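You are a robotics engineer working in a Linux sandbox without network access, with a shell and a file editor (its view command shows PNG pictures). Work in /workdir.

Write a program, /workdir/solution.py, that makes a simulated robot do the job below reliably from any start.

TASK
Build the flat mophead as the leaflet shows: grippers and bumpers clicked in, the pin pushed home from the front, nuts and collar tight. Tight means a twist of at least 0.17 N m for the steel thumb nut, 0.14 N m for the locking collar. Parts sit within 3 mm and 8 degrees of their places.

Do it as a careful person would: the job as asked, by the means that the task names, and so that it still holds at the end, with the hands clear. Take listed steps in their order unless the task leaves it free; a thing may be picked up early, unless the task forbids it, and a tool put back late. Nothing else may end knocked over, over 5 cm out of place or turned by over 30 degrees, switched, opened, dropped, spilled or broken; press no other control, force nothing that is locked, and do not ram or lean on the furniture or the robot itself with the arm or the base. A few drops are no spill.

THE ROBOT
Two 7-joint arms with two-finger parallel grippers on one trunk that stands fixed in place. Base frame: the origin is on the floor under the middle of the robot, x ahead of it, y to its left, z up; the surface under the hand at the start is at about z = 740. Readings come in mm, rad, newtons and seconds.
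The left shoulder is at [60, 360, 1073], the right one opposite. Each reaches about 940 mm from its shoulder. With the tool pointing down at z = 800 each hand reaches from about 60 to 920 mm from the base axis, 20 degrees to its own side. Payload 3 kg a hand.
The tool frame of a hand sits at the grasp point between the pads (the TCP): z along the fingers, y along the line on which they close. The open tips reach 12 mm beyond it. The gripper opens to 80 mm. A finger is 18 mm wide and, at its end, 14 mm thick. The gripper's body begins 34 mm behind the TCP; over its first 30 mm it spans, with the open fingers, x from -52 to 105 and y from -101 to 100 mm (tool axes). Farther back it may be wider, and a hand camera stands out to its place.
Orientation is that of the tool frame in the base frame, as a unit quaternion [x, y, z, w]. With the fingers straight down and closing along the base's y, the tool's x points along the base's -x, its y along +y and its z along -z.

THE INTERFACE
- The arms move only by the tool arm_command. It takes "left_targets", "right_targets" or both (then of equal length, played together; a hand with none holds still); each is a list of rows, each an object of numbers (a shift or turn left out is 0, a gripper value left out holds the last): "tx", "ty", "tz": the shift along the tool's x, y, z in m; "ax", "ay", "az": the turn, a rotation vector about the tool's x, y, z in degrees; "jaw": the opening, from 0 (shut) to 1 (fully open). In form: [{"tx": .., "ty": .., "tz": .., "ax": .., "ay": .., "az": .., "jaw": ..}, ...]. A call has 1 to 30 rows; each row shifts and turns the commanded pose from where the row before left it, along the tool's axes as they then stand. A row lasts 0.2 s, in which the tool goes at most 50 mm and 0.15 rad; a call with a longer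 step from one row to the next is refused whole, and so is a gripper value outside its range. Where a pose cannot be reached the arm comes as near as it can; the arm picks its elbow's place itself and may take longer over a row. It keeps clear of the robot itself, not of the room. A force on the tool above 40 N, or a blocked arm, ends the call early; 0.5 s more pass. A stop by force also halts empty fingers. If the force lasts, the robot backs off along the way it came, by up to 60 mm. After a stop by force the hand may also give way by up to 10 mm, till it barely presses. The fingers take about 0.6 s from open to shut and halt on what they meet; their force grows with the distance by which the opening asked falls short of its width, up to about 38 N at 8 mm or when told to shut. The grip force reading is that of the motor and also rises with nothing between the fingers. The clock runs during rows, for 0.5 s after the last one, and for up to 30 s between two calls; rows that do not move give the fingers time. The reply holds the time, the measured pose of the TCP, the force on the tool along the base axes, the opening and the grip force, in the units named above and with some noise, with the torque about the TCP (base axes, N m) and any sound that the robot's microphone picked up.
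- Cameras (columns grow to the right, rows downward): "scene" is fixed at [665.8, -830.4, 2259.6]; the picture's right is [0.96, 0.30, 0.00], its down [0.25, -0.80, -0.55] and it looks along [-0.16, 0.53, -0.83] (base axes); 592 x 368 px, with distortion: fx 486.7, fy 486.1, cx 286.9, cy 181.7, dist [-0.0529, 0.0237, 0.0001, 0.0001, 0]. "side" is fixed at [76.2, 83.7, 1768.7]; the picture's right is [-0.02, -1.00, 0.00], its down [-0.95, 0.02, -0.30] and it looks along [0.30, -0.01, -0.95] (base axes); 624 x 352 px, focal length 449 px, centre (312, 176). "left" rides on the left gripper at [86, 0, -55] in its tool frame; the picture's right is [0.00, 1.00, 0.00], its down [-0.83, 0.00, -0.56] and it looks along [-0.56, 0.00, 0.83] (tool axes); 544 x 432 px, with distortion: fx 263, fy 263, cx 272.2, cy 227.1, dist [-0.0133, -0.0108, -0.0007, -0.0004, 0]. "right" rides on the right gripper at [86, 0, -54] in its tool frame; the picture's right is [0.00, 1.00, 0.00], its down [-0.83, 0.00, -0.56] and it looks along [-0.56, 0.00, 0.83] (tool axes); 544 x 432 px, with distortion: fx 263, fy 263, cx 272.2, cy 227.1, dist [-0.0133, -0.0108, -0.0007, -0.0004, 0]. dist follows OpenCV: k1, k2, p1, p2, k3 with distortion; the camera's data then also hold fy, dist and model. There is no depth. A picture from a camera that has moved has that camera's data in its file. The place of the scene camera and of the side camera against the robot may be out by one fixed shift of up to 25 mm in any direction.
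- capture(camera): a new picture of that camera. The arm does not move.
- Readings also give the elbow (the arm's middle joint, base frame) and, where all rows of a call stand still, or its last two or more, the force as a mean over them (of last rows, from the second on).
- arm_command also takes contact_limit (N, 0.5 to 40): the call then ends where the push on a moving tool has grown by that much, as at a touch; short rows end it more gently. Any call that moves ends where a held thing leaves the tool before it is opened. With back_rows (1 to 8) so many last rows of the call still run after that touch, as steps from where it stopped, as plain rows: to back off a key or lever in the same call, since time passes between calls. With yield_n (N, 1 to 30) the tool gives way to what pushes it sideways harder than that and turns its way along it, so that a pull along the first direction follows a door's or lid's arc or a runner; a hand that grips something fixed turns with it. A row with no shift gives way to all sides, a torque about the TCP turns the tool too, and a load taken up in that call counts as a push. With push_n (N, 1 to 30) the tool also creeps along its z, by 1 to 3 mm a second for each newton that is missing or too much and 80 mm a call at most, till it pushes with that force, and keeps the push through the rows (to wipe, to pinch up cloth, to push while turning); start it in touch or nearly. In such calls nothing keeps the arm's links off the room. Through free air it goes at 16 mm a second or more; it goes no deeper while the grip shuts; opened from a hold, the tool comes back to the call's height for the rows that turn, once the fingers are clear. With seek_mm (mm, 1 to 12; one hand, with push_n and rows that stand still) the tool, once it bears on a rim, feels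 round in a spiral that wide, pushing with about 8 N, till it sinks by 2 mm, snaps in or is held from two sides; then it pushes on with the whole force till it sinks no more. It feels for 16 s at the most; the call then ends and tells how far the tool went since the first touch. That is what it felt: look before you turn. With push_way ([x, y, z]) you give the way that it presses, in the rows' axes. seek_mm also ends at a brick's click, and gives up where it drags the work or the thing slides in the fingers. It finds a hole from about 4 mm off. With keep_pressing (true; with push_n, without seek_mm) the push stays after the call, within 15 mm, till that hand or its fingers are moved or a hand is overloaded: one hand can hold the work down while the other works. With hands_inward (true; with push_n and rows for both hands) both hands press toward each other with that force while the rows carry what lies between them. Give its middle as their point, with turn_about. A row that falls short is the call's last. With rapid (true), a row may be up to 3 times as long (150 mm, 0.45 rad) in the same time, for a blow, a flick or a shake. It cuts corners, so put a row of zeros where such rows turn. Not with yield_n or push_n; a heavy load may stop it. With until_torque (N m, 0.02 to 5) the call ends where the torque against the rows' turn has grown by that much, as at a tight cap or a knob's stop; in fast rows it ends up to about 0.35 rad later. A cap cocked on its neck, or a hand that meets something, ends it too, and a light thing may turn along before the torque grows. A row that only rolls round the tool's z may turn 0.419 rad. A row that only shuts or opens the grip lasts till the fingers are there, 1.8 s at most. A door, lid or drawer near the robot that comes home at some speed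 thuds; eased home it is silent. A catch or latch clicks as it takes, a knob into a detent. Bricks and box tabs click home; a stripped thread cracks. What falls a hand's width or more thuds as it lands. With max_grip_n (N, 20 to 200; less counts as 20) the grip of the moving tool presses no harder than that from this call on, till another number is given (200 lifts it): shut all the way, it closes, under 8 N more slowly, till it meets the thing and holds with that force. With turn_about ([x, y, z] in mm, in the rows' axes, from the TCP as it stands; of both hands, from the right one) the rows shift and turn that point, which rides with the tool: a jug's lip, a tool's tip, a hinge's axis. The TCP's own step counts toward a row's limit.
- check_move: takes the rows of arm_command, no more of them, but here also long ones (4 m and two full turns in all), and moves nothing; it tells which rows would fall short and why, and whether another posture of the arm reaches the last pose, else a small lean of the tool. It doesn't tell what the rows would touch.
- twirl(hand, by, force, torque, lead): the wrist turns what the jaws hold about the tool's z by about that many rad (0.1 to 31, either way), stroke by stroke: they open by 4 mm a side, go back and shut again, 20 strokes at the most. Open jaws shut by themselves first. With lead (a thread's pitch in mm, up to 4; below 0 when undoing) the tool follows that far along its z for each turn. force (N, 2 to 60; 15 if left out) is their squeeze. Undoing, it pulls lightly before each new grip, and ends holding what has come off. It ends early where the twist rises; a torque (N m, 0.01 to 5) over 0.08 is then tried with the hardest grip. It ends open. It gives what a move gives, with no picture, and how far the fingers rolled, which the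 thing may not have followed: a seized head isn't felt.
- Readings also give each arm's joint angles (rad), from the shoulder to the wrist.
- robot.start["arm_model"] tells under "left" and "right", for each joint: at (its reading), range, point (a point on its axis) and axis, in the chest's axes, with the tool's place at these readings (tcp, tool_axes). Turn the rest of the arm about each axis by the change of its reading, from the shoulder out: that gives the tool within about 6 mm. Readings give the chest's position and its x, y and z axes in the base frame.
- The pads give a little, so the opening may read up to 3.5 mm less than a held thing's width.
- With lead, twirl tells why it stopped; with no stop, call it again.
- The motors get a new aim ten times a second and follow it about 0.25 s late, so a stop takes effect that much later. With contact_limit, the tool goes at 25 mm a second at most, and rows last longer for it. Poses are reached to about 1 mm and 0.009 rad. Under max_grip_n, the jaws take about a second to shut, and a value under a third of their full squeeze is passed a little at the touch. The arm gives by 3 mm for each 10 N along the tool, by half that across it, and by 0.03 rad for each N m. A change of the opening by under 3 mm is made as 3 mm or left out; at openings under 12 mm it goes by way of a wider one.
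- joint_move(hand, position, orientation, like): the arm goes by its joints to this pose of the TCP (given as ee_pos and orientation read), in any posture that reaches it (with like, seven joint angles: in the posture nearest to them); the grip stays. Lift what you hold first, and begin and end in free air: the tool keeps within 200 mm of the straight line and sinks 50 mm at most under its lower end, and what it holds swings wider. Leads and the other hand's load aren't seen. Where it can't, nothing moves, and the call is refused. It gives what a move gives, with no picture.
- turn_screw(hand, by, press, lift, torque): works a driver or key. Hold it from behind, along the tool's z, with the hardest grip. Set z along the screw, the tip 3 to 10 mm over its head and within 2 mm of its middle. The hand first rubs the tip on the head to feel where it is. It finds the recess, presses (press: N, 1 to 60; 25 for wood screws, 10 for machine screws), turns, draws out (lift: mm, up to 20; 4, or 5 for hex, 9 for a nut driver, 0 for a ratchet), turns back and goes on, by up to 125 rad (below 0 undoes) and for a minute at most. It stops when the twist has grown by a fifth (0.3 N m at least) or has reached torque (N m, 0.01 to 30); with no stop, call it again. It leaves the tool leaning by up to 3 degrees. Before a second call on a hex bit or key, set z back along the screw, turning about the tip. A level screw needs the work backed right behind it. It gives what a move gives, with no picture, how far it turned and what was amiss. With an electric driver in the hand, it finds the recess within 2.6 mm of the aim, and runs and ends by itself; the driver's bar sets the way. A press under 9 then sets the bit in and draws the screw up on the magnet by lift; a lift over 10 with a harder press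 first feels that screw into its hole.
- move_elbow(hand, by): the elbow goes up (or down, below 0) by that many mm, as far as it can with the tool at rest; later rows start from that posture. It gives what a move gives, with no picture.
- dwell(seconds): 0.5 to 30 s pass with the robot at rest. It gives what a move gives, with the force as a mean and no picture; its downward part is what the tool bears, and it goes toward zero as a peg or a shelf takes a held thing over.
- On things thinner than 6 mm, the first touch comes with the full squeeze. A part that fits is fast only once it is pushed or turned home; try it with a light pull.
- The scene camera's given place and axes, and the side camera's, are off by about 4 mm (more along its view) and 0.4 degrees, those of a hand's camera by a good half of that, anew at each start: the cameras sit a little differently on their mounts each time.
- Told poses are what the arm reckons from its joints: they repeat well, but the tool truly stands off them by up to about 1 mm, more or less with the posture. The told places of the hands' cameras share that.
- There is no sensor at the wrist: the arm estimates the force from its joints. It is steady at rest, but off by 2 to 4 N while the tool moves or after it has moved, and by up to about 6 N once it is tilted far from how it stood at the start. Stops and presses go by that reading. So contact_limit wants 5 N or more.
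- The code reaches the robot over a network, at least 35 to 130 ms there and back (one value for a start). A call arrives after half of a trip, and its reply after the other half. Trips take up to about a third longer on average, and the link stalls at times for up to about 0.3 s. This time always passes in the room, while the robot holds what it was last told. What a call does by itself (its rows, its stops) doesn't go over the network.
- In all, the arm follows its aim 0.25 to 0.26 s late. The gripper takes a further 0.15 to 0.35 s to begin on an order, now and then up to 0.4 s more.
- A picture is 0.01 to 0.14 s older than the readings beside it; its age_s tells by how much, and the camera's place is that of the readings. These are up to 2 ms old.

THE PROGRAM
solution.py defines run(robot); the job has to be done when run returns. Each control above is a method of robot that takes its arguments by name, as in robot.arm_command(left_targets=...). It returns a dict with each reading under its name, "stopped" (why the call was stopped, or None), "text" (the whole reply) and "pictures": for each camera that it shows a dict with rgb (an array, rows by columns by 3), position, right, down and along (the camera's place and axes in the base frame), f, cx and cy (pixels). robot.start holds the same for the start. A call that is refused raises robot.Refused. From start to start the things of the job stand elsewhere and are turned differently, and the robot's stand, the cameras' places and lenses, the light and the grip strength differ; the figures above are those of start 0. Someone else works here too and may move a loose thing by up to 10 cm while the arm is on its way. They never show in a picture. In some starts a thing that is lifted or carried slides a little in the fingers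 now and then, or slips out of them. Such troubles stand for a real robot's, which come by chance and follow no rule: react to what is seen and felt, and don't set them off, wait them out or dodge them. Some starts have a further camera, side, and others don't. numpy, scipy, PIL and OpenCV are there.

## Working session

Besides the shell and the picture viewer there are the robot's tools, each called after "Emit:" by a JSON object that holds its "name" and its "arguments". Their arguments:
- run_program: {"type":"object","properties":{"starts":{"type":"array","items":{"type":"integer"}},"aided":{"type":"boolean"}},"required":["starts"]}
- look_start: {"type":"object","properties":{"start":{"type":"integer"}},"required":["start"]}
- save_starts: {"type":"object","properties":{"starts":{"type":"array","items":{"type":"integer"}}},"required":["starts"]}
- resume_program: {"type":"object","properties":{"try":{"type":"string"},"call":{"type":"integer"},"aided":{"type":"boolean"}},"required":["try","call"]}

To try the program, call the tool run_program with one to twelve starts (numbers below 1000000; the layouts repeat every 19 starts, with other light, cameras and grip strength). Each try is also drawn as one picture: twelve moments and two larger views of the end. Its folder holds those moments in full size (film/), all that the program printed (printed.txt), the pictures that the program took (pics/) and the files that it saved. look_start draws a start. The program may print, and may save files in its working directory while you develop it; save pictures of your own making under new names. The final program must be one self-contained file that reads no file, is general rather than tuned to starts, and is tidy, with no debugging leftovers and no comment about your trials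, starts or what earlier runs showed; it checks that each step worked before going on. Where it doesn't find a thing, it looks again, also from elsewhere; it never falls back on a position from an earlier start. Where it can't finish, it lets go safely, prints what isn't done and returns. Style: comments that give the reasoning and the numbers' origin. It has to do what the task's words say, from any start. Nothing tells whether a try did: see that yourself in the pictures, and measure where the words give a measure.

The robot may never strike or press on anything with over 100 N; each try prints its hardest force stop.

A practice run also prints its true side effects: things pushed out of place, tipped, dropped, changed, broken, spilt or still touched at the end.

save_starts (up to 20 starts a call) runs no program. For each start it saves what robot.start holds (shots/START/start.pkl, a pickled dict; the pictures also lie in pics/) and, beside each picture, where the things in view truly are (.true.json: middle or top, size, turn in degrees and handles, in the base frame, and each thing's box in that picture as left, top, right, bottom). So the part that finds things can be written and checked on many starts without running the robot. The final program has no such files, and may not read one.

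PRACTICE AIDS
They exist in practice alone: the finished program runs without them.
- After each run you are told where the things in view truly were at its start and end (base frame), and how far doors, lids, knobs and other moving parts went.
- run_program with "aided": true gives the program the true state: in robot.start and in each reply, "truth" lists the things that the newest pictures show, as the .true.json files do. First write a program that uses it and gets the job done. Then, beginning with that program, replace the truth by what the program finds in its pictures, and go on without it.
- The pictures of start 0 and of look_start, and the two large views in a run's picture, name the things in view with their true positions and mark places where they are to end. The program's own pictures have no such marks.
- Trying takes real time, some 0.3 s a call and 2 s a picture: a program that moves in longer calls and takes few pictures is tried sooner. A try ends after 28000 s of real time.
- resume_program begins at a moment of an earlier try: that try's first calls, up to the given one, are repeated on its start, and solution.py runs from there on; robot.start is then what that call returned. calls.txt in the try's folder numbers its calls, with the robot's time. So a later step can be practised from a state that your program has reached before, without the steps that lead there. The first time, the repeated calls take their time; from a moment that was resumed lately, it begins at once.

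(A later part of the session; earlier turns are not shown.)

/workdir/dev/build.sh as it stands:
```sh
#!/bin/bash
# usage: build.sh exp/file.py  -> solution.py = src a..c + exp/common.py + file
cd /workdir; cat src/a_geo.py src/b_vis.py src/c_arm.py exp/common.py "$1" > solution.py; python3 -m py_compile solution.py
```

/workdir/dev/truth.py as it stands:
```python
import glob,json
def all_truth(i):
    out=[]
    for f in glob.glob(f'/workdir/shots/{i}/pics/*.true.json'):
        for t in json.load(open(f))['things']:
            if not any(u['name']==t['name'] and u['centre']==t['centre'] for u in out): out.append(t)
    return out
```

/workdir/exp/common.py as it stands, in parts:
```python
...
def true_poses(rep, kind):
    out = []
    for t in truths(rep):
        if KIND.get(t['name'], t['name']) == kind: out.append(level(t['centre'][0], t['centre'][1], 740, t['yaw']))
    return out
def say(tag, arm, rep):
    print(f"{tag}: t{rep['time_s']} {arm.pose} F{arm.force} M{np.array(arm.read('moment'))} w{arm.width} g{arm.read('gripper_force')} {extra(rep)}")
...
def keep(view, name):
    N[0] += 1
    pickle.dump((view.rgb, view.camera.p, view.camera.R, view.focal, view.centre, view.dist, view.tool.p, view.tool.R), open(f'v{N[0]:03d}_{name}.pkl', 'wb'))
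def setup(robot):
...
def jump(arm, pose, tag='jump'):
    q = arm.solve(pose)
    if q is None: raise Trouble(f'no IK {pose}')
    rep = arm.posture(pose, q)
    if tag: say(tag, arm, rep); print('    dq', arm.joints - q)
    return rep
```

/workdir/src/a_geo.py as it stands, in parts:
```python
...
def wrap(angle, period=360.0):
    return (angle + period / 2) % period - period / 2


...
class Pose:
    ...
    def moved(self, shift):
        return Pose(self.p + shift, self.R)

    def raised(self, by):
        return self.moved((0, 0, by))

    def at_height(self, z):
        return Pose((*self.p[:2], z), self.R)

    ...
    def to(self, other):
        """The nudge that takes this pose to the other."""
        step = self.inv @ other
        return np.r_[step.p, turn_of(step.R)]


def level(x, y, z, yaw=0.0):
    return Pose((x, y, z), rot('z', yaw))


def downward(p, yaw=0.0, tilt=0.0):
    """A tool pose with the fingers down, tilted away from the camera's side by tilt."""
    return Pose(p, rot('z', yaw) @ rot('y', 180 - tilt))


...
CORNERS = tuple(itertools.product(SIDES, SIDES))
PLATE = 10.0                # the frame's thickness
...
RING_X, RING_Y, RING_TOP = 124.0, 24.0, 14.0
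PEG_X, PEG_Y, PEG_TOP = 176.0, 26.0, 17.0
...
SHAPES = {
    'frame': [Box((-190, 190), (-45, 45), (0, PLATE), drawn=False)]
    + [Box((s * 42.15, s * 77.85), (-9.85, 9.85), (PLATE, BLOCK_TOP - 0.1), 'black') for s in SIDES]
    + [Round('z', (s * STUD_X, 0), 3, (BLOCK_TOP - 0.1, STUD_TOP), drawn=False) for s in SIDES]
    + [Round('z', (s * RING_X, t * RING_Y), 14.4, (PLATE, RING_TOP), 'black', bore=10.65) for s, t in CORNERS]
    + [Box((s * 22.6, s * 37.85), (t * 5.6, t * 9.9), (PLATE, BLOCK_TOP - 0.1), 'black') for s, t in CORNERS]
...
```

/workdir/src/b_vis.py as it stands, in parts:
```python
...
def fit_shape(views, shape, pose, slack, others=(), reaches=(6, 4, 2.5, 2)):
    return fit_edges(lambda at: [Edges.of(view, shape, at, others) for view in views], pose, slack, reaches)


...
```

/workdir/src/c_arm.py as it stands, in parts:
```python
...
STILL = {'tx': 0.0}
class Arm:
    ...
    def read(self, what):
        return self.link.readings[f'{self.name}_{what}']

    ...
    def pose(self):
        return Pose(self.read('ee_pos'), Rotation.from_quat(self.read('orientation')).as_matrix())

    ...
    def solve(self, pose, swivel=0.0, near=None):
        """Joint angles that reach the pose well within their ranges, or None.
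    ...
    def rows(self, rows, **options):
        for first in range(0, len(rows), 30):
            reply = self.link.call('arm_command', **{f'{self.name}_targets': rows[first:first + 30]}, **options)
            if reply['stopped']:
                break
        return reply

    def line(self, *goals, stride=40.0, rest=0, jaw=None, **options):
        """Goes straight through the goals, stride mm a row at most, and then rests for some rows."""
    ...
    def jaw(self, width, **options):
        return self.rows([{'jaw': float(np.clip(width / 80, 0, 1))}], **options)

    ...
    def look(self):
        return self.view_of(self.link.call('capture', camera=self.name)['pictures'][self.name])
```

Emit:
{"name": "resume_program", "arguments": {"try": "runs/010_start0", "call": 34, "aided": true}}

```text
start 0: the program ran to its end; ended at 55 s after 13 calls; force stops 0; side effects: none; picture: runs/011_start0/film.png
truly, at the start (base frame, mm): bare mop frame middle [452.0, 61.0, 766.0], turned -91.0 degrees; saddle clamp middle [314.0, 389.0, 748.0], turned 39.0 degrees; saddle clamp middle [305.0, 249.0, 748.0], turned 17.0 degrees; swivel fork middle [318.0, 138.0, 762.0], turned -41.0 degrees; pole socket middle [361.0, -133.0, 788.0], turned 131.0 degrees; pivot pin middle [331.0, -73.0, 747.0], turned 109.0 degrees; cloth gripper middle [394.0, 444.0, 747.0], turned 74.0 degrees; cloth gripper middle [376.0, 315.0, 747.0], turned 101.0 degrees; cloth gripper middle [312.0, 329.0, 747.0], turned -178.0 degrees; cloth gripper middle [458.0, 347.0, 747.0], turned 117.0 degrees; end bumper middle [553.0, 333.0, 748.0], turned 123.0 degrees; steel thumb nut middle [402.0, -190.0, 747.0], turned 62.0 degrees; end bumper middle [586.0, -251.0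, 748.0], turned -95.0 degrees; steel thumb nut middle [468.0, -308.0, 747.0], turned -82.0 degrees; locking collar middle [545.0, -37.0, 751.0], turned 72.0 degrees; leaflet middle [743.0, 25.0, 873.0], turned -90.0 degrees
truly, at the end (base frame, mm): bare mop frame middle [453.0, 61.0, 766.0], turned -91.0 degrees; saddle clamp middle [314.0, 389.0, 748.0], turned 39.0 degrees; saddle clamp middle [305.0, 249.0, 748.0], turned 17.0 degrees; swivel fork middle [318.0, 138.0, 762.0], turned -41.0 degrees; pole socket middle [361.0, -133.0, 788.0], turned 131.0 degrees; pivot pin middle [331.0, -73.0, 747.0], turned 109.0 degrees; cloth gripper middle [394.0, 444.0, 747.0], turned 74.0 degrees; cloth gripper middle [479.0, 185.0, 758.0], turned 100.0 degrees; cloth gripper middle [312.0, 329.0, 747.0], turned -178.0 degrees; cloth gripper middle [458.0, 347.0, 747.0], turned 117.0 degrees; end bumper middle [553.0, 333.0, 748.0], turned 123.0 degrees; steel thumb nut middle [402.0, -190.0, 747.0], turned 62.0 degrees; end bumper middle [586.0, -251.0, 748.0], turned -95.0 degrees; steel thumb nut middle [468.0, -308.0, 747.0], turned -82.0 degrees; locking collar middle [545.0, -37.0, 751.0], turned 72.0 degrees; pin rest middle [342.0, 60.0, 747.0], turned -90.0 degrees
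start: t37.0 (478.5, 185.0, 802.5; yaw -1.1, lean 0.1) F[ 0.1 -0.4 -0.7] M[ 0.08  0.07 -0.04] w44.7 g0.1 
touch: t40.8 (478.9, 184.5, 778.5; yaw -1.1, lean 0.4) F[-0.3 -0.8  0.5] M[ 0.16  0.01 -0.06] w0.0 g27.1 stopped in row 7 (left hand): the force on the tool changed by as much as was asked; the commanded pose now lies on the row's line, as far along as the tool got
push 3: t42.6 (478.6, 184.5, 778.4; yaw -1.0, lean 0.5) F[ 0.6 -0.3  2.3] M[ 0.15  0.02 -0.05] w0.0 g26.4 
push 6: t44.3 (479.0, 184.8, 778.3; yaw -1.1, lean 0.4) F[-0.3 -1.2  5. ] M[ 0.06  0.05 -0.08] w0.0 g27.1 
push 10: t46.1 (479.0, 184.4, 778.2; yaw -0.9, lean 0.4) F[-0.1  1.2  9.6] M[ 0.16  0.06 -0.06] w0.0 g26.8 
push 15: t47.9 (479.3, 184.6, 778.1; yaw -1.0, lean 0.3) F[-2.5 -0.2 14.8] M[ 0.15  0.14 -0.08] w0.0 g26.9 
push 20: t49.6 (478.9, 184.8, 777.3; yaw -1.0, lean 0.3) F[-4.7  2.2 19.2] M[ 0.13  0.2  -0.08] w0.0 g27.0 heard: snap
push 25: t51.4 (479.0, 184.8, 777.2; yaw -1.0, lean 0.3) F[-3.4  1.3 25.3] M[ 0.14  0.2  -0.07] w0.0 g27.1 
push 30: t53.1 (479.2, 184.7, 777.2; yaw -1.0, lean 0.3) F[-4.4  1.7 29.3] M[ 0.15  0.21 -0.07] w0.0 g27.1 
after (-124.0, 23.6, 9.4; yaw 0.0, lean 0.1) 0.970588207244873 (452.6, 60.9, 740.0; yaw -90.9, lean 0.1)
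```

```bash
cd /workdir; cat >> exp/common.py <<'E'
def pick(arm, kind, rough, grip, opening, slack=(4, 4, 1, 0, 0, 6), squeeze=None):
    """grip: tool pose in the part's axes"""
    jump(arm, (rough @ grip).raised(45), None)
    arm.jaw(opening)
    v = arm.look(); keep(v, kind)
    f = fit_shape([v], SHAPES[kind], rough, slack)
    print(kind, rough, f.pose, round(f.share, 2), f.count, f.spread)
    grasp = f.pose.at_height(740) @ grip
    arm.line(grasp.raised(15)); 
    say('down', arm, arm.line(grasp, rest=1))
    say('shut', arm, arm.jaw(0, **({'max_grip_n': squeeze} if squeeze else {})))
    v = arm.look(); keep(v, 'held0')
    f = fit_shape([v], SHAPES[kind], f.pose, (2, 2, 1, 0.3, 0.3, 3 if slack[5] else 0))
    inhand = v.tool.inv @ f.pose
    print('in hand', inhand, round(f.share, 2), f.count, f.spread)
    arm.line(grasp.raised(90))
    return inhand
def hover_fit(arm, kind, inhand, frame, extra_solids=()):
    v = arm.look(); keep(v, 'hover')
    held = v.tool @ inhand
    ff = fit_shape([v], SHAPES['frame'], frame, (3, 3, 1.5, 0.3, 0.3, 1), [(SHAPES[kind], held)] + [(s, frame @ p) for s, p in extra_solids])
    fh = fit_shape([v], SHAPES[kind], held, (1, 1, 0.5, 0.5, 0.5, 1))
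    print('frame', ff.pose, round(ff.share, 2), ff.count, ff.spread, 'held', inhand.to(v.tool.inv @ fh.pose), round(fh.share, 2), fh.count, fh.spread)
    return ff.pose, v.tool.inv @ fh.pose
def after(arm, kind, frame, seat):
    v = arm.look(); keep(v, 'after')
    f = fit_shape([v], SHAPES[kind], frame @ seat, (2, 2, 3, 1, 1, 2))
    ff = fit_shape([v], SHAPES['frame'], frame, (3, 3, 1.5, 0.3, 0.3, 1), [(SHAPES[kind], f.pose)])
    print('after', ff.pose.inv @ f.pose, round(f.share, 2), f.spread, ff.pose)
    return ff.pose
E
cat > exp/e3.py <<'E'
START = 0
def run(robot):
    link, L, R = setup(robot)
    frame = true_poses(robot.start, 'frame')[0]
    grippers = true_poses(robot.start, 'gripper')
    jump(R, downward((400, -520, 1000), -30), None)
    yaw = wrap(frame.yaw + 90, 180)
    for k, (gi, (s, t), off) in enumerate([(1, (-1, 1), (0, 0)), (3, (-1, -1), (1.5, 0)), (0, (1, 1), (0, 2.5))]):
        g = level(*grippers[gi].p, yaw)
        inhand = pick(L, 'gripper', g, downward((0, 0, 18)), 50, (4, 4, 1, 0, 0, 0))
        seat = level(s * RING_X, t * RING_Y, PLATE, 90)
        goal = frame @ seat @ inhand.inv
        jump(L, goal.raised(60), None)
        L.line(goal.raised(15), rest=1)
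        frame, inhand = hover_fit(L, 'gripper', inhand, frame)
        goal = (frame.at_height(740) @ seat @ inhand.inv).moved((*off, 0))
        print('goal', goal)
        say('near', L, L.line(goal.raised(10), stride=3))
        say('near', L, L.line(goal.raised(7), stride=3))
        say('touch', L, L.line(goal.raised(-1), stride=1.5, contact_limit=5))
        if L.pose.p[2] > goal.p[2] + 2.5:
            say('seek', L, L.rows([STILL] * 10, push_n=25, seek_mm=4))
        else:
            say('push', L, L.rows([STILL] * 10, push_n=25))
        v = L.look(); keep(v, 'pushed')
        L.jaw(45)
        L.line(L.pose.raised(40))
        frame = after(L, 'gripper', frame, seat)
        L.line(L.pose.raised(40))
E
dev/build.sh exp/e3.py
```

```text
(no output)
```

Emit:
{"name": "run_program", "arguments": {"starts": [0], "aided": true}}

```text
start 0: the program ran to its end; ended at 70 s after 61 calls; force stops 0; side effects: none; picture: runs/012_start0/film.png
truly, at the start (base frame, mm): bare mop frame middle [452.0, 61.0, 766.0], turned -91.0 degrees; saddle clamp middle [314.0, 389.0, 748.0], turned 39.0 degrees; saddle clamp middle [305.0, 249.0, 748.0], turned 17.0 degrees; swivel fork middle [318.0, 138.0, 762.0], turned -41.0 degrees; pole socket middle [361.0, -133.0, 788.0], turned 131.0 degrees; pivot pin middle [331.0, -73.0, 747.0], turned 109.0 degrees; cloth gripper middle [394.0, 444.0, 747.0], turned 74.0 degrees; cloth gripper middle [376.0, 315.0, 747.0], turned 101.0 degrees; cloth gripper middle [312.0, 329.0, 747.0], turned -178.0 degrees; cloth gripper middle [458.0, 347.0, 747.0], turned 117.0 degrees; end bumper middle [553.0, 333.0, 748.0], turned 123.0 degrees; steel thumb nut middle [402.0, -190.0, 747.0], turned 62.0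 degrees; end bumper middle [586.0, -251.0, 748.0], turned -95.0 degrees; steel thumb nut middle [468.0, -308.0, 747.0], turned -82.0 degrees; locking collar middle [545.0, -37.0, 751.0], turned 72.0 degrees; leaflet middle [743.0, 25.0, 873.0], turned -90.0 degrees
truly, at the end (base frame, mm): bare mop frame middle [452.0, 62.0, 766.0], turned -91.0 degrees; saddle clamp middle [314.0, 389.0, 748.0], turned 39.0 degrees; saddle clamp middle [305.0, 249.0, 748.0], turned 17.0 degrees; swivel fork middle [318.0, 138.0, 762.0], turned -41.0 degrees; pole socket middle [361.0, -133.0, 788.0], turned 131.0 degrees; pivot pin middle [331.0, -73.0, 747.0], turned 109.0 degrees; cloth gripper middle [475.0, -62.0, 758.0], turned 75.0 degrees; cloth gripper middle [478.0, 186.0, 758.0], turned 101.0 degrees; cloth gripper middle [312.0, 329.0, 747.0], turned -178.0 degrees; cloth gripper middle [430.0, 186.0, 758.0], turned 117.0 degrees; end bumper middle [553.0, 333.0, 748.0], turned 123.0 degrees; steel thumb nut middle [402.0, -190.0, 747.0], turned 62.0 degrees; end bumper middle [586.0, -251.0, 748.0], turned -95.0 degrees; steel thumb nut middle [468.0, -308.0, 747.0], turned -82.0 degrees; locking collar middle [545.0, -37.0, 751.0], turned 72.0 degrees; socket stand middle [470.0, -230.0, 751.0], turned -90.0 degrees
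85.6, 767.9; yaw -1.0, lean 0.3)
near: t35.4 (432.8, 186.3, 777.7; yaw -0.6, lean 0.3) F[-0.4 -0.2  0.4] M[ 0.09 -0.02 -0.01] w27.4 g37.7 
near: t36.2 (433.0, 184.8, 775.0; yaw -1.1, lean 0.4) F[-1.2 -1.8 -1.4] M[ 0.25 -0.12 -0.03] w27.4 g38.7 
touch: t37.5 (432.8, 185.2, 772.7; yaw -1.1, lean 0.3) F[ 1.2 -0.9 -0.6] M[ 0.2   0.17 -0.06] w27.4 g37.2 stopped in row 4 (left hand): the force on the tool changed by as much as was asked; the commanded pose now lies on the row's line, as far along as the tool got
seek: t42.5 (429.3, 186.0, 767.6; yaw -1.1, lean 0.3) F[-1.1  0.2  2.7] M[-0.03 -0.04  0.02] w27.4 g37.6 the left tool went since the first touch: [-3.6, 0.8, -5.0] | heard: snap | stopped in row 10 (left hand): it sank and bears again, or is held from two sides; the commanded pose is now the measured one
after (-124.0, -24.5, 9.6; yaw 89.8, lean 0.2) 0.98 [0.43 0.15 0.44 0.78 0.81 2.  ] (451.5, 61.0, 740.1; yaw -90.7, lean 0.1)
gripper (394.0, 444.0, 740.0; yaw -1.0, lean 0.0) (393.1, 443.9, 739.4; yaw -1.0, lean 0.0) 1.0 62 [0.31 0.08 0.38 0.   0.   0.  ]
down: t50.3 (393.3, 444.3, 757.9; yaw -1.1, lean 0.0) F[-1.1 -1.5 -0.5] M[ 0.11 -0.05  0.03] w50.3 g0.1 
shut: t52.2 (393.3, 444.3, 757.9; yaw -1.1, lean 0.0) F[-1.1 -1.6 -0.5] M[ 0.09 -0.06  0.03] w27.5 g38.1 
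in hand (0.6, -0.3, 17.8; yaw -0.1, lean 0.1) 0.94 29 [0.46 0.16 0.32 0.29 0.29 0.  ]
frame (451.8, 61.5, 739.9; yaw -90.7, lean 0.2) 0.97 200 [0.05 0.12 0.18 0.21 0.12 0.06] held [-0.15  0.11  0.09  0.06 -0.21 -0.  ] 0.94 29 [0.41 0.16 0.28 0.44 0.43 1.  ]
goal (475.2, -60.1, 768.0; yaw -0.8, lean 0.5)
near: t59.9 (474.9, -60.5, 777.9; yaw -0.8, lean 0.6) F[-0.7 -1.4  0.3] M[ 0.11 -0.11  0.  ] w27.5 g38.5 
near: t60.6 (475.6, -59.4, 775.0; yaw -0.8, lean 1.0) F[ 0.8  0.1 -0.3] M[-0.05  0.02  0.09] w27.5 g37.8 
touch: t62.0 (475.1, -61.1, 772.3; yaw -0.8, lean 0.5) F[ 0.9  0.9 -0.2] M[-0.11  0.05  0.02] w27.5 g37.9 stopped in row 4 (left hand): the force on the tool changed by as much as was asked; the commanded pose now lies on the row's line, as far along as the tool got
seek: t66.8 (475.1, -62.4, 768.0; yaw -0.7, lean 0.3) F[ 0.6 -0.4  1. ] M[0.09 0.07 0.18] w27.5 g37.9 the left tool went since the first touch: [-0.3, -1.0, -4.1] | heard: snap | stopped in row 10 (left hand): it sank and bears again, or is held from two sides; the commanded pose is now the measured one
after (124.1, 23.4, 9.6; yaw 89.8, lean 0.0) 0.98 [0.42 0.15 0.43 0.78 0.8  2.  ] (452.3, 61.8, 739.9; yaw -90.5, lean 0.2)
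```

```bash
cd /workdir; cat runs/012_start0/printed.txt
```

```text
gripper (376.0, 315.0, 740.0; yaw -1.0, lean 0.0) (375.5, 314.9, 739.3; yaw -1.0, lean 0.0) 0.95 58 [0.32 0.08 0.4  0.   0.   0.  ]
down: t6.8 (375.5, 315.0, 757.3; yaw -0.8, lean 0.3) F[-0.1 -0.6 -0.2] M[ 0.1   0.01 -0.01] w50.0 g0.0 
shut: t8.5 (375.4, 315.0, 757.4; yaw -0.8, lean 0.3) F[-0.1 -0.6 -0.4] M[ 0.09  0.01 -0.01] w27.5 g38.2 
in hand (0.3, -0.0, 17.4; yaw 0.2, lean 0.3) 0.97 30 [0.46 0.16 0.31 0.29 0.29 0.  ]
frame (452.4, 60.9, 739.9; yaw -90.8, lean 0.2) 0.98 211 [0.05 0.11 0.17 0.21 0.11 0.06] held [ 0.04 -0.16 -0.02  0.   -0.11  0.  ] 0.97 30 [0.41 0.16 0.28 0.44 0.43 1.  ]
goal (478.5, 184.6, 767.5; yaw -0.6, lean 0.6)
near: t13.6 (478.2, 184.4, 777.7; yaw -0.9, lean 0.5) F[-0.5 -0.1  1.2] M[ 0.07 -0.11  0.04] w27.5 g38.1 
near: t14.5 (478.2, 184.4, 773.9; yaw -0.6, lean 0.5) F[-0.4  0.  -0.3] M[ 0.05 -0.05 -0.03] w27.5 g37.6 
touch: t15.9 (478.9, 184.8, 771.2; yaw -0.6, lean 0.6) F[-0.4  0.6 -0.1] M[-0.04 -0.14  0.02] w27.5 g37.9 stopped in row 4 (left hand): the force on the tool changed by as much as was asked; the commanded pose now lies on the row's line, as far along as the tool got
seek: t18.5 (477.7, 184.8, 767.5; yaw -0.5, lean 0.5) F[ 1.  -1.2  1.1] M[0.03 0.1  0.02] w27.5 g38.9 the left tool went since the first touch: [-1.2, 0.2, -3.5] | heard: snap | stopped in row 10 (left hand): it sank and bears again, or is held from two sides; the commanded pose is now the measured one
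after (-124.0, 23.6, 9.4; yaw 90.0, lean 0.1) 0.95 [0.42 0.15 0.43 0.77 0.8  2.  ] (452.0, 61.1, 740.1; yaw -90.8, lean 0.2)
gripper (458.0, 347.0, 740.0; yaw -1.0, lean 0.0) (457.7, 346.6, 739.3; yaw -1.0, lean 0.0) 1.0 63 [0.31 0.08 0.38 0.   0.   0.  ]
down: t28.6 (458.2, 347.2, 758.0; yaw -1.1, lean 0.2) F[ 0.2  0.4 -0.2] M[0.07 0.02 0.11] w49.5 g0.1 
shut: t30.3 (458.3, 347.1, 757.9; yaw -1.1, lean 0.3) F[0.  0.1 0.5] M[0.08 0.04 0.08] w27.4 g38.2 
in hand (1.1, -0.1, 17.7; yaw -0.1, lean 0.2) 0.97 30 [0.47 0.16 0.32 0.28 0.29 0.  ]
frame (452.4, 61.2, 739.9; yaw -90.9, lean 0.1) 0.96 117 [0.12 0.18 0.17 0.26 0.2  0.17] held [ 0.11 -0.08 -0.09 -0.07  0.01  0.  ] 0.51 15 [0.44 0.19 0.35 0.47 0.47 1.  ]
goal (432.9, 185.6, 767.9; yaw -1.0, lean 0.3)
near: t35.4 (432.8, 186.3, 777.7; yaw -0.6, lean 0.3) F[-0.4 -0.2  0.4] M[ 0.09 -0.02 -0.01] w27.4 g37.7 
near: t36.2 (433.0, 184.8, 775.0; yaw -1.1, lean 0.4) F[-1.2 -1.8 -1.4] M[ 0.25 -0.12 -0.03] w27.4 g38.7 
touch: t37.5 (432.8, 185.2, 772.7; yaw -1.1, lean 0.3) F[ 1.2 -0.9 -0.6] M[ 0.2   0.17 -0.06] w27.4 g37.2 stopped in row 4 (left hand): the force on the tool changed by as much as was asked; the commanded pose now lies on the row's line, as far along as the tool got
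seek: t42.5 (429.3, 186.0, 767.6; yaw -1.1, lean 0.3) F[-1.1  0.2  2.7] M[-0.03 -0.04  0.02] w27.4 g37.6 the left tool went since the first touch: [-3.6, 0.8, -5.0] | heard: snap | stopped in row 10 (left hand): it sank and bears again, or is held from two sides; the commanded pose is now the measured one
after (-124.0, -24.5, 9.6; yaw 89.8, lean 0.2) 0.98 [0.43 0.15 0.44 0.78 0.81 2.  ] (451.5, 61.0, 740.1; yaw -90.7, lean 0.1)
gripper (394.0, 444.0, 740.0; yaw -1.0, lean 0.0) (393.1, 443.9, 739.4; yaw -1.0, lean 0.0) 1.0 62 [0.31 0.08 0.38 0.   0.   0.  ]
down: t50.3 (393.3, 444.3, 757.9; yaw -1.1, lean 0.0) F[-1.1 -1.5 -0.5] M[ 0.11 -0.05  0.03] w50.3 g0.1 
shut: t52.2 (393.3, 444.3, 757.9; yaw -1.1, lean 0.0) F[-1.1 -1.6 -0.5] M[ 0.09 -0.06  0.03] w27.5 g38.1 
in hand (0.6, -0.3, 17.8; yaw -0.1, lean 0.1) 0.94 29 [0.46 0.16 0.32 0.29 0.29 0.  ]
frame (451.8, 61.5, 739.9; yaw -90.7, lean 0.2) 0.97 200 [0.05 0.12 0.18 0.21 0.12 0.06] held [-0.15  0.11  0.09  0.06 -0.21 -0.  ] 0.94 29 [0.41 0.16 0.28 0.44 0.43 1.  ]
goal (475.2, -60.1, 768.0; yaw -0.8, lean 0.5)
near: t59.9 (474.9, -60.5, 777.9; yaw -0.8, lean 0.6) F[-0.7 -1.4  0.3] M[ 0.11 -0.11  0.  ] w27.5 g38.5 
near: t60.6 (475.6, -59.4, 775.0; yaw -0.8, lean 1.0) F[ 0.8  0.1 -0.3] M[-0.05  0.02  0.09] w27.5 g37.8 
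touch: t62.0 (475.1, -61.1, 772.3; yaw -0.8, lean 0.5) F[ 0.9  0.9 -0.2] M[-0.11  0.05  0.02] w27.5 g37.9 stopped in row 4 (left hand): the force on the tool changed by as much as was asked; the commanded pose now lies on the row's line, as far along as the tool got
seek: t66.8 (475.1, -62.4, 768.0; yaw -0.7, lean 0.3) F[ 0.6 -0.4  1. ] M[0.09 0.07 0.18] w27.5 g37.9 the left tool went since the first touch: [-0.3, -1.0, -4.1] | heard: snap | stopped in row 10 (left hand): it sank and bears again, or is held from two sides; the commanded pose is now the measured one
after (124.1, 23.4, 9.6; yaw 89.8, lean 0.0) 0.98 [0.42 0.15 0.43 0.78 0.8  2.  ] (452.3, 61.8, 739.9; yaw -90.5, lean 0.2)
```

```bash
cd /workdir; python3 - <<'E'
exec(open('/workdir/dev/truth.py').read())
for i in (11,3):
    for t in all_truth(i): print(i,t['name'],t['centre'],t['yaw'],t['tilt'])
E
```

```text
11 bare mop frame [500.0, 8.0, 766.0] -86.0 0
11 saddle clamp [613.0, 186.0, 748.0] 28.0 0
11 saddle clamp [605.0, 82.0, 748.0] -60.0 0
11 swivel fork [552.0, 406.0, 762.0] 141.0 0
11 pole socket [658.0, -37.0, 788.0] -1.0 0
11 pivot pin [388.0, -49.0, 747.0] 113.0 6
11 cloth gripper [377.0, 309.0, 747.0] 91.0 0
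11 cloth gripper [393.0, 174.0, 747.0] 121.0 0
11 cloth gripper [456.0, 340.0, 747.0] 116.0 0
11 cloth gripper [454.0, 268.0, 747.0] 112.0 0
11 end bumper [600.0, 313.0, 748.0] -91.0 0
11 steel thumb nut [400.0, -122.0, 747.0] 97.0 0
11 end bumper [625.0, -303.0, 748.0] -105.0 0
11 steel thumb nut [416.0, -343.0, 747.0] 142.0 0
11 locking collar [654.0, -103.0, 751.0] 97.0 0
11 pin rest [392.0, 10.0, 747.0] -90.0 0
3 bare mop frame [519.0, 4.0, 766.0] -94.0 0
3 saddle clamp [660.0, 43.0, 748.0] 8.0 0
3 saddle clamp [426.0, -296.0, 748.0] 72.0 0
3 swivel fork [633.0, 207.0, 762.0] 26.0 0
3 pole socket [389.0, -149.0, 788.0] 42.0 0
3 pivot pin [403.0, 126.0, 751.0] -66.0 0
3 cloth gripper [403.0, 226.0, 747.0] 74.0 0
3 cloth gripper [397.0, 314.0, 747.0] 78.0 0
3 cloth gripper [592.0, 325.0, 747.0] 121.0 0
3 cloth gripper [469.0, 248.0, 747.0] 87.0 0
3 end bumper [644.0, 267.0, 748.0] -92.0 0
3 steel thumb nut [427.0, -215.0, 747.0] 110.0 0
3 end bumper [645.0, -206.0, 748.0] -45.0 0
3 steel thumb nut [535.0, -360.0, 747.0] -32.0 0
3 locking collar [675.0, -44.0, 751.0] 82.0 0
3 pin rest [402.0, 126.0, 747.0] -66.0 0
```

View /workdir/pics/leaf_all.png

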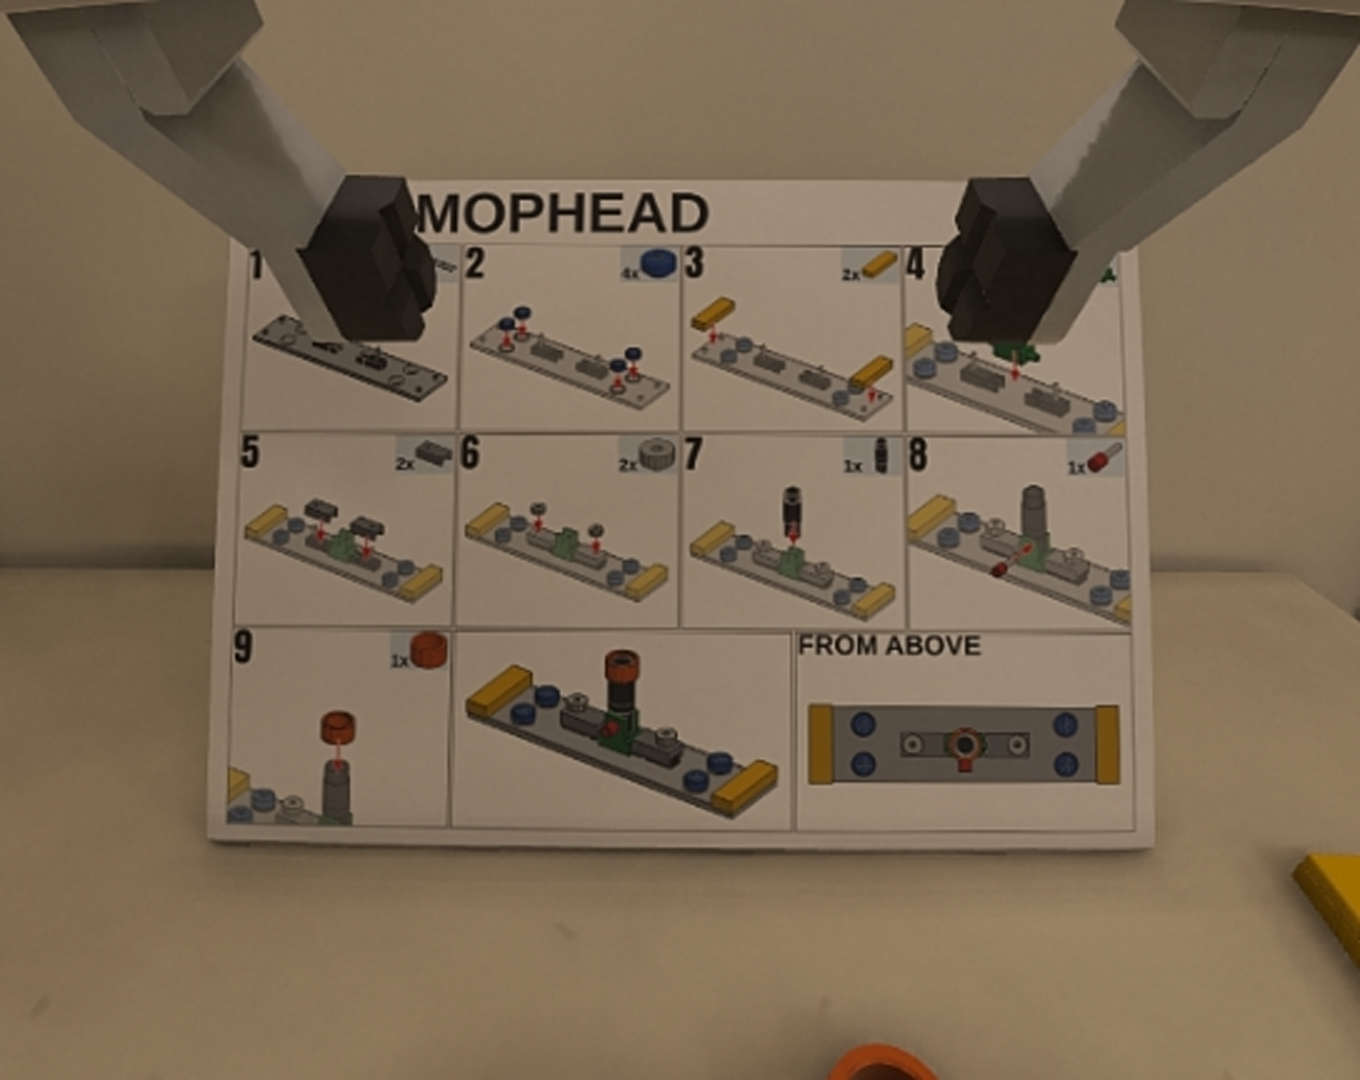

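```bash
cd /workdir; cat >> exp/common.py <<'E'
def options(arm, rough, grips, seats, frame):
    best = None
    for g in grips:
        for s in seats:
            a, b = arm.solve(rough @ g), arm.solve(frame @ s @ g)
            if a is None or b is None: continue
            cost = abs(wrap((rough @ g).yaw)) + 2 * abs(wrap((frame @ s @ g).yaw))
            if best is None or cost < best[0]: best = (cost, g, s)
    return best[1], best[2]
def mount(arm, kind, rough, grips, seats, frame, opening, above, push, slack=(4, 4, 1, 0, 0, 6), built=(), release=45):
    grip, seat = options(arm, rough, grips, seats, frame)
    inhand = pick(arm, kind, rough, grip, opening, slack)
    goal = frame @ seat @ inhand.inv
    jump(arm, goal.raised(above + 60), None)
    frame, _ = hover_fit(arm, kind, inhand, frame, built)
    goal = frame.at_height(740) @ seat @ inhand.inv
    arm.line(goal.raised(above + 12), rest=1)
    frame, inhand = hover_fit(arm, kind, inhand, frame, built)
    frame = level(*frame.p[:2], 740, frame.yaw)
    goal = frame @ seat @ inhand.inv
    print('goal', goal)
    arm.line(goal.raised(above + 4), stride=3)
    say('touch', arm, arm.line(goal.raised(-4), stride=1.5, contact_limit=5))
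    say('seek', arm, arm.rows([STILL] * 10, push_n=push, seek_mm=4))
    v = arm.look(); keep(v, 'pushed')
    arm.jaw(release)
    arm.line(arm.pose.raised(45))
    frame = after(arm, kind, frame, seat)
    arm.line(arm.pose.raised(60))
    return level(*frame.p[:2], 740, frame.yaw)
def park(arm):
    jump(arm, downward((400, 450 * arm.side, 1020), 20 * arm.side), None)
E
cat > exp/e4.py <<'E'
START = 11
def run(robot):
    link, L, R = setup(robot)
    frame = true_poses(robot.start, 'frame')[0]
    park(R)
    yaw = wrap(frame.yaw + 90, 180)
    for g, (s, t) in zip(true_poses(robot.start, 'gripper'), CORNERS):
        frame = mount(L, 'gripper', level(*g.p, yaw), [downward((0, 0, 18))], [level(s * RING_X, t * RING_Y, PLATE, 90)], frame, 50, 4, 25, (4, 4, 1, 0, 0, 0))
    for b in sorted(true_poses(robot.start, 'bumper'), key=lambda p: -p.p[1]):
        arm = L if b.p[1] > 0 else R
        print('==== bumper')
        frame = mount(arm, 'bumper', b, [downward((0, 0, 15), y) for y in (90, -90)], [level(-arm.side * PEG_X, 0, PLATE, y) for y in (0, 180)], frame, 50, 7, 30, release=38)
        park(arm)
    print('==== fork')
    frame = mount(L, 'fork', true_poses(robot.start, 'fork')[0], [downward((0, 0, 39), y) for y in (0, 180)], [level(0, 0, PLATE, y) for y in (0, 180)], frame, 50, 12, 10)
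E
dev/build.sh exp/e4.py
```

```text
(no output)
```

Emit:
{"name": "run_program", "arguments": {"starts": [11], "aided": true}}

```text
start 11: the program ran to its end; ended at 245 s after 143 calls; force stops 2, the hardest at 40 N; side effects: none; picture: runs/013_start11/film.png
truly, at the start (base frame, mm): bare mop frame middle [500.0, 8.0, 766.0], turned -86.0 degrees; saddle clamp middle [613.0, 186.0, 748.0], turned 28.0 degrees; saddle clamp middle [605.0, 82.0, 748.0], turned -60.0 degrees; swivel fork middle [552.0, 406.0, 762.0], turned 141.0 degrees; pole socket middle [658.0, -37.0, 788.0], turned -1.0 degrees; pivot pin middle [388.0, -49.0, 747.0], turned 113.0 degrees; cloth gripper middle [377.0, 309.0, 747.0], turned 91.0 degrees; cloth gripper middle [393.0, 174.0, 747.0], turned 121.0 degrees; cloth gripper middle [456.0, 340.0, 747.0], turned 116.0 degrees; cloth gripper middle [454.0, 268.0, 747.0], turned 112.0 degrees; end bumper middle [600.0, 313.0, 748.0], turned -91.0 degrees; steel thumb nut middle [400.0, -122.0, 747.0], turned 97.0 degrees; end bumper middle [625.0, -303.0, 748.0], turned -105.0 degrees; steel thumb nut middle [416.0, -343.0, 747.0], turned 142.0 degrees; locking collar middle [654.0, -103.0, 751.0], turned 97.0 degrees; pin rest middle [392.0, 10.0, 747.0], turned -90.0 degrees
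truly, at the end (base frame, mm): bare mop frame middle [489.0, 13.0, 766.0], turned -89.0 degrees; saddle clamp middle [613.0, 186.0, 748.0], turned 28.0 degrees; saddle clamp middle [605.0, 82.0, 748.0], turned -60.0 degrees; swivel fork middle [488.0, 14.0, 772.0], turned 91.0 degrees; pole socket middle [658.0, -37.0, 788.0], turned -1.0 degrees; pivot pin middle [388.0, -49.0, 747.0], turned 113.0 degrees; cloth gripper middle [516.0, -110.0, 759.0], turned 91.0 degrees; cloth gripper middle [468.0, -112.0, 759.0], turned 120.0 degrees; cloth gripper middle [462.0, 137.0, 758.0], turned 109.0 degrees; end bumper middle [485.0, 189.0, 759.0], turned -89.0 degrees; steel thumb nut middle [400.0, -122.0, 747.0], turned 97.0 degrees; end bumper middle [493.0, -163.0, 759.0], turned -89.0 degrees; steel thumb nut middle [416.0, -343.0, 747.0], turned 142.0 degrees; locking collar middle [654.0, -103.0, 751.0], turned 97.0 degrees; pin rest middle [392.0, 10.0, 747.0], turned -90.0 degrees; leaflet middle [810.0, -1.0, 873.0], turned -89.0 degrees
aw -15.1, lean 0.1) F[-0.3  0.7  1. ] M[-0.02  0.03  0.1 ] w27.4 g39.9 
in hand (-1.1, 0.0, 15.4; yaw 90.2, lean 0.1) 0.91 118 [0.07 0.12 0.11 0.11 0.25 0.08]
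frame (496.2, 10.7, 739.4; yaw -87.6, lean 0.0) 0.61 95 [0.26 0.25 0.32 0.27 0.21 0.13] held [ 0.02  0.05  0.06  0.06 -0.09  0.06] 0.95 124 [0.08 0.12 0.11 0.11 0.34 0.08]
frame (496.7, 11.0, 739.4; yaw -87.6, lean 0.1) 0.58 68 [0.27 0.39 0.32 0.26 0.19 0.16] held [ 0.05 -0.03  0.06  0.06 -0.08  0.08] 0.95 124 [0.09 0.12 0.11 0.11 0.34 0.09]
goal (503.2, -164.8, 765.3; yaw 2.6, lean 0.2)
touch: t187.9 (503.3, -164.8, 765.8; yaw 2.2, lean 0.2) F[-0.8  0.8  0.7] M[-0.13 -0.07  0.24] w27.4 g40.2 stopped in row 9 (right hand): the force on the tool changed by as much as was asked; the commanded pose now lies on the row's line, as far along as the tool got
seek: t205.0 (498.2, -165.7, 765.4; yaw 0.1, lean 0.4) F[-8.4  0.  10.8] M[-0.11  0.02  0.05] w27.4 g39.7 the right tool went since the first touch: [-5.4, -1.3, 0.0]
after (176.4, 1.7, 10.2; yaw -1.1, lean 2.0) 0.82 [0.19 0.58 0.32 0.45 0.79 0.11] (496.2, 10.3, 739.1; yaw -88.7, lean 0.0)
==== fork
fork (552.0, 406.0, 740.0; yaw 141.0, lean 0.0) (551.0, 406.1, 739.8; yaw 141.4, lean 0.0) 0.91 78 [0.54 0.43 0.89 0.   0.   0.56]
down: t217.1 (551.0, 406.3, 779.2; yaw -38.5, lean 0.2) F[-0.9 -0.2  1. ] M[-0.03 -0.05  0.01] w50.5 g0.1 
shut: t218.3 (551.0, 406.4, 779.1; yaw -38.5, lean 0.2) F[-0.9 -0.2  0.9] M[-0.06 -0.03  0.02] w28.7 g40.0 
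in hand (-0.9, 0.0, 39.4; yaw -179.8, lean 0.2) 0.88 192 [0.18 0.08 0.14 0.15 0.24 0.13]
frame (497.0, 11.3, 740.4; yaw -89.5, lean 0.1) 0.99 107 [0.15 0.14 0.63 0.27 0.29 0.16] held [ 0.3   0.04  0.2   0.    0.08 -0.09] 0.85 188 [0.17 0.09 0.13 0.16 0.28 0.14]
frame (497.0, 11.4, 740.4; yaw -89.6, lean 0.2) 0.87 128 [0.1  0.11 0.25 0.27 0.13 0.06] held [ 0.26  0.03  0.18 -0.    0.2  -0.12] 0.83 183 [0.17 0.09 0.15 0.16 0.3  0.14]
goal (496.9, 12.0, 789.2; yaw -89.3, lean 0.1)
touch: t228.0 (496.9, 11.5, 789.2; yaw -89.1, lean 0.3) F[-0.1 -0.4  3.1] M[0.02 0.11 0.16] w28.7 g39.9 stopped in row 13 (left hand): the force on the tool changed by as much as was asked; the commanded pose now lies on the row's line, as far along as the tool got
seek: t240.6 (488.3, 14.1, 789.0; yaw -88.4, lean 0.2) F[-2.4 -6.   9.7] M[0.18 0.   0.05] w28.7 g40.2 the left tool went since the first touch: [-8.8, 2.8, 0.0]
after (0.6, -0.2, 9.6; yaw -180.0, lean 0.5) 0.13 [0.87 0.49 0.96 0.68 0.97 1.2 ] (497.5, 13.3, 739.1; yaw -90.0, lean 0.1)
```

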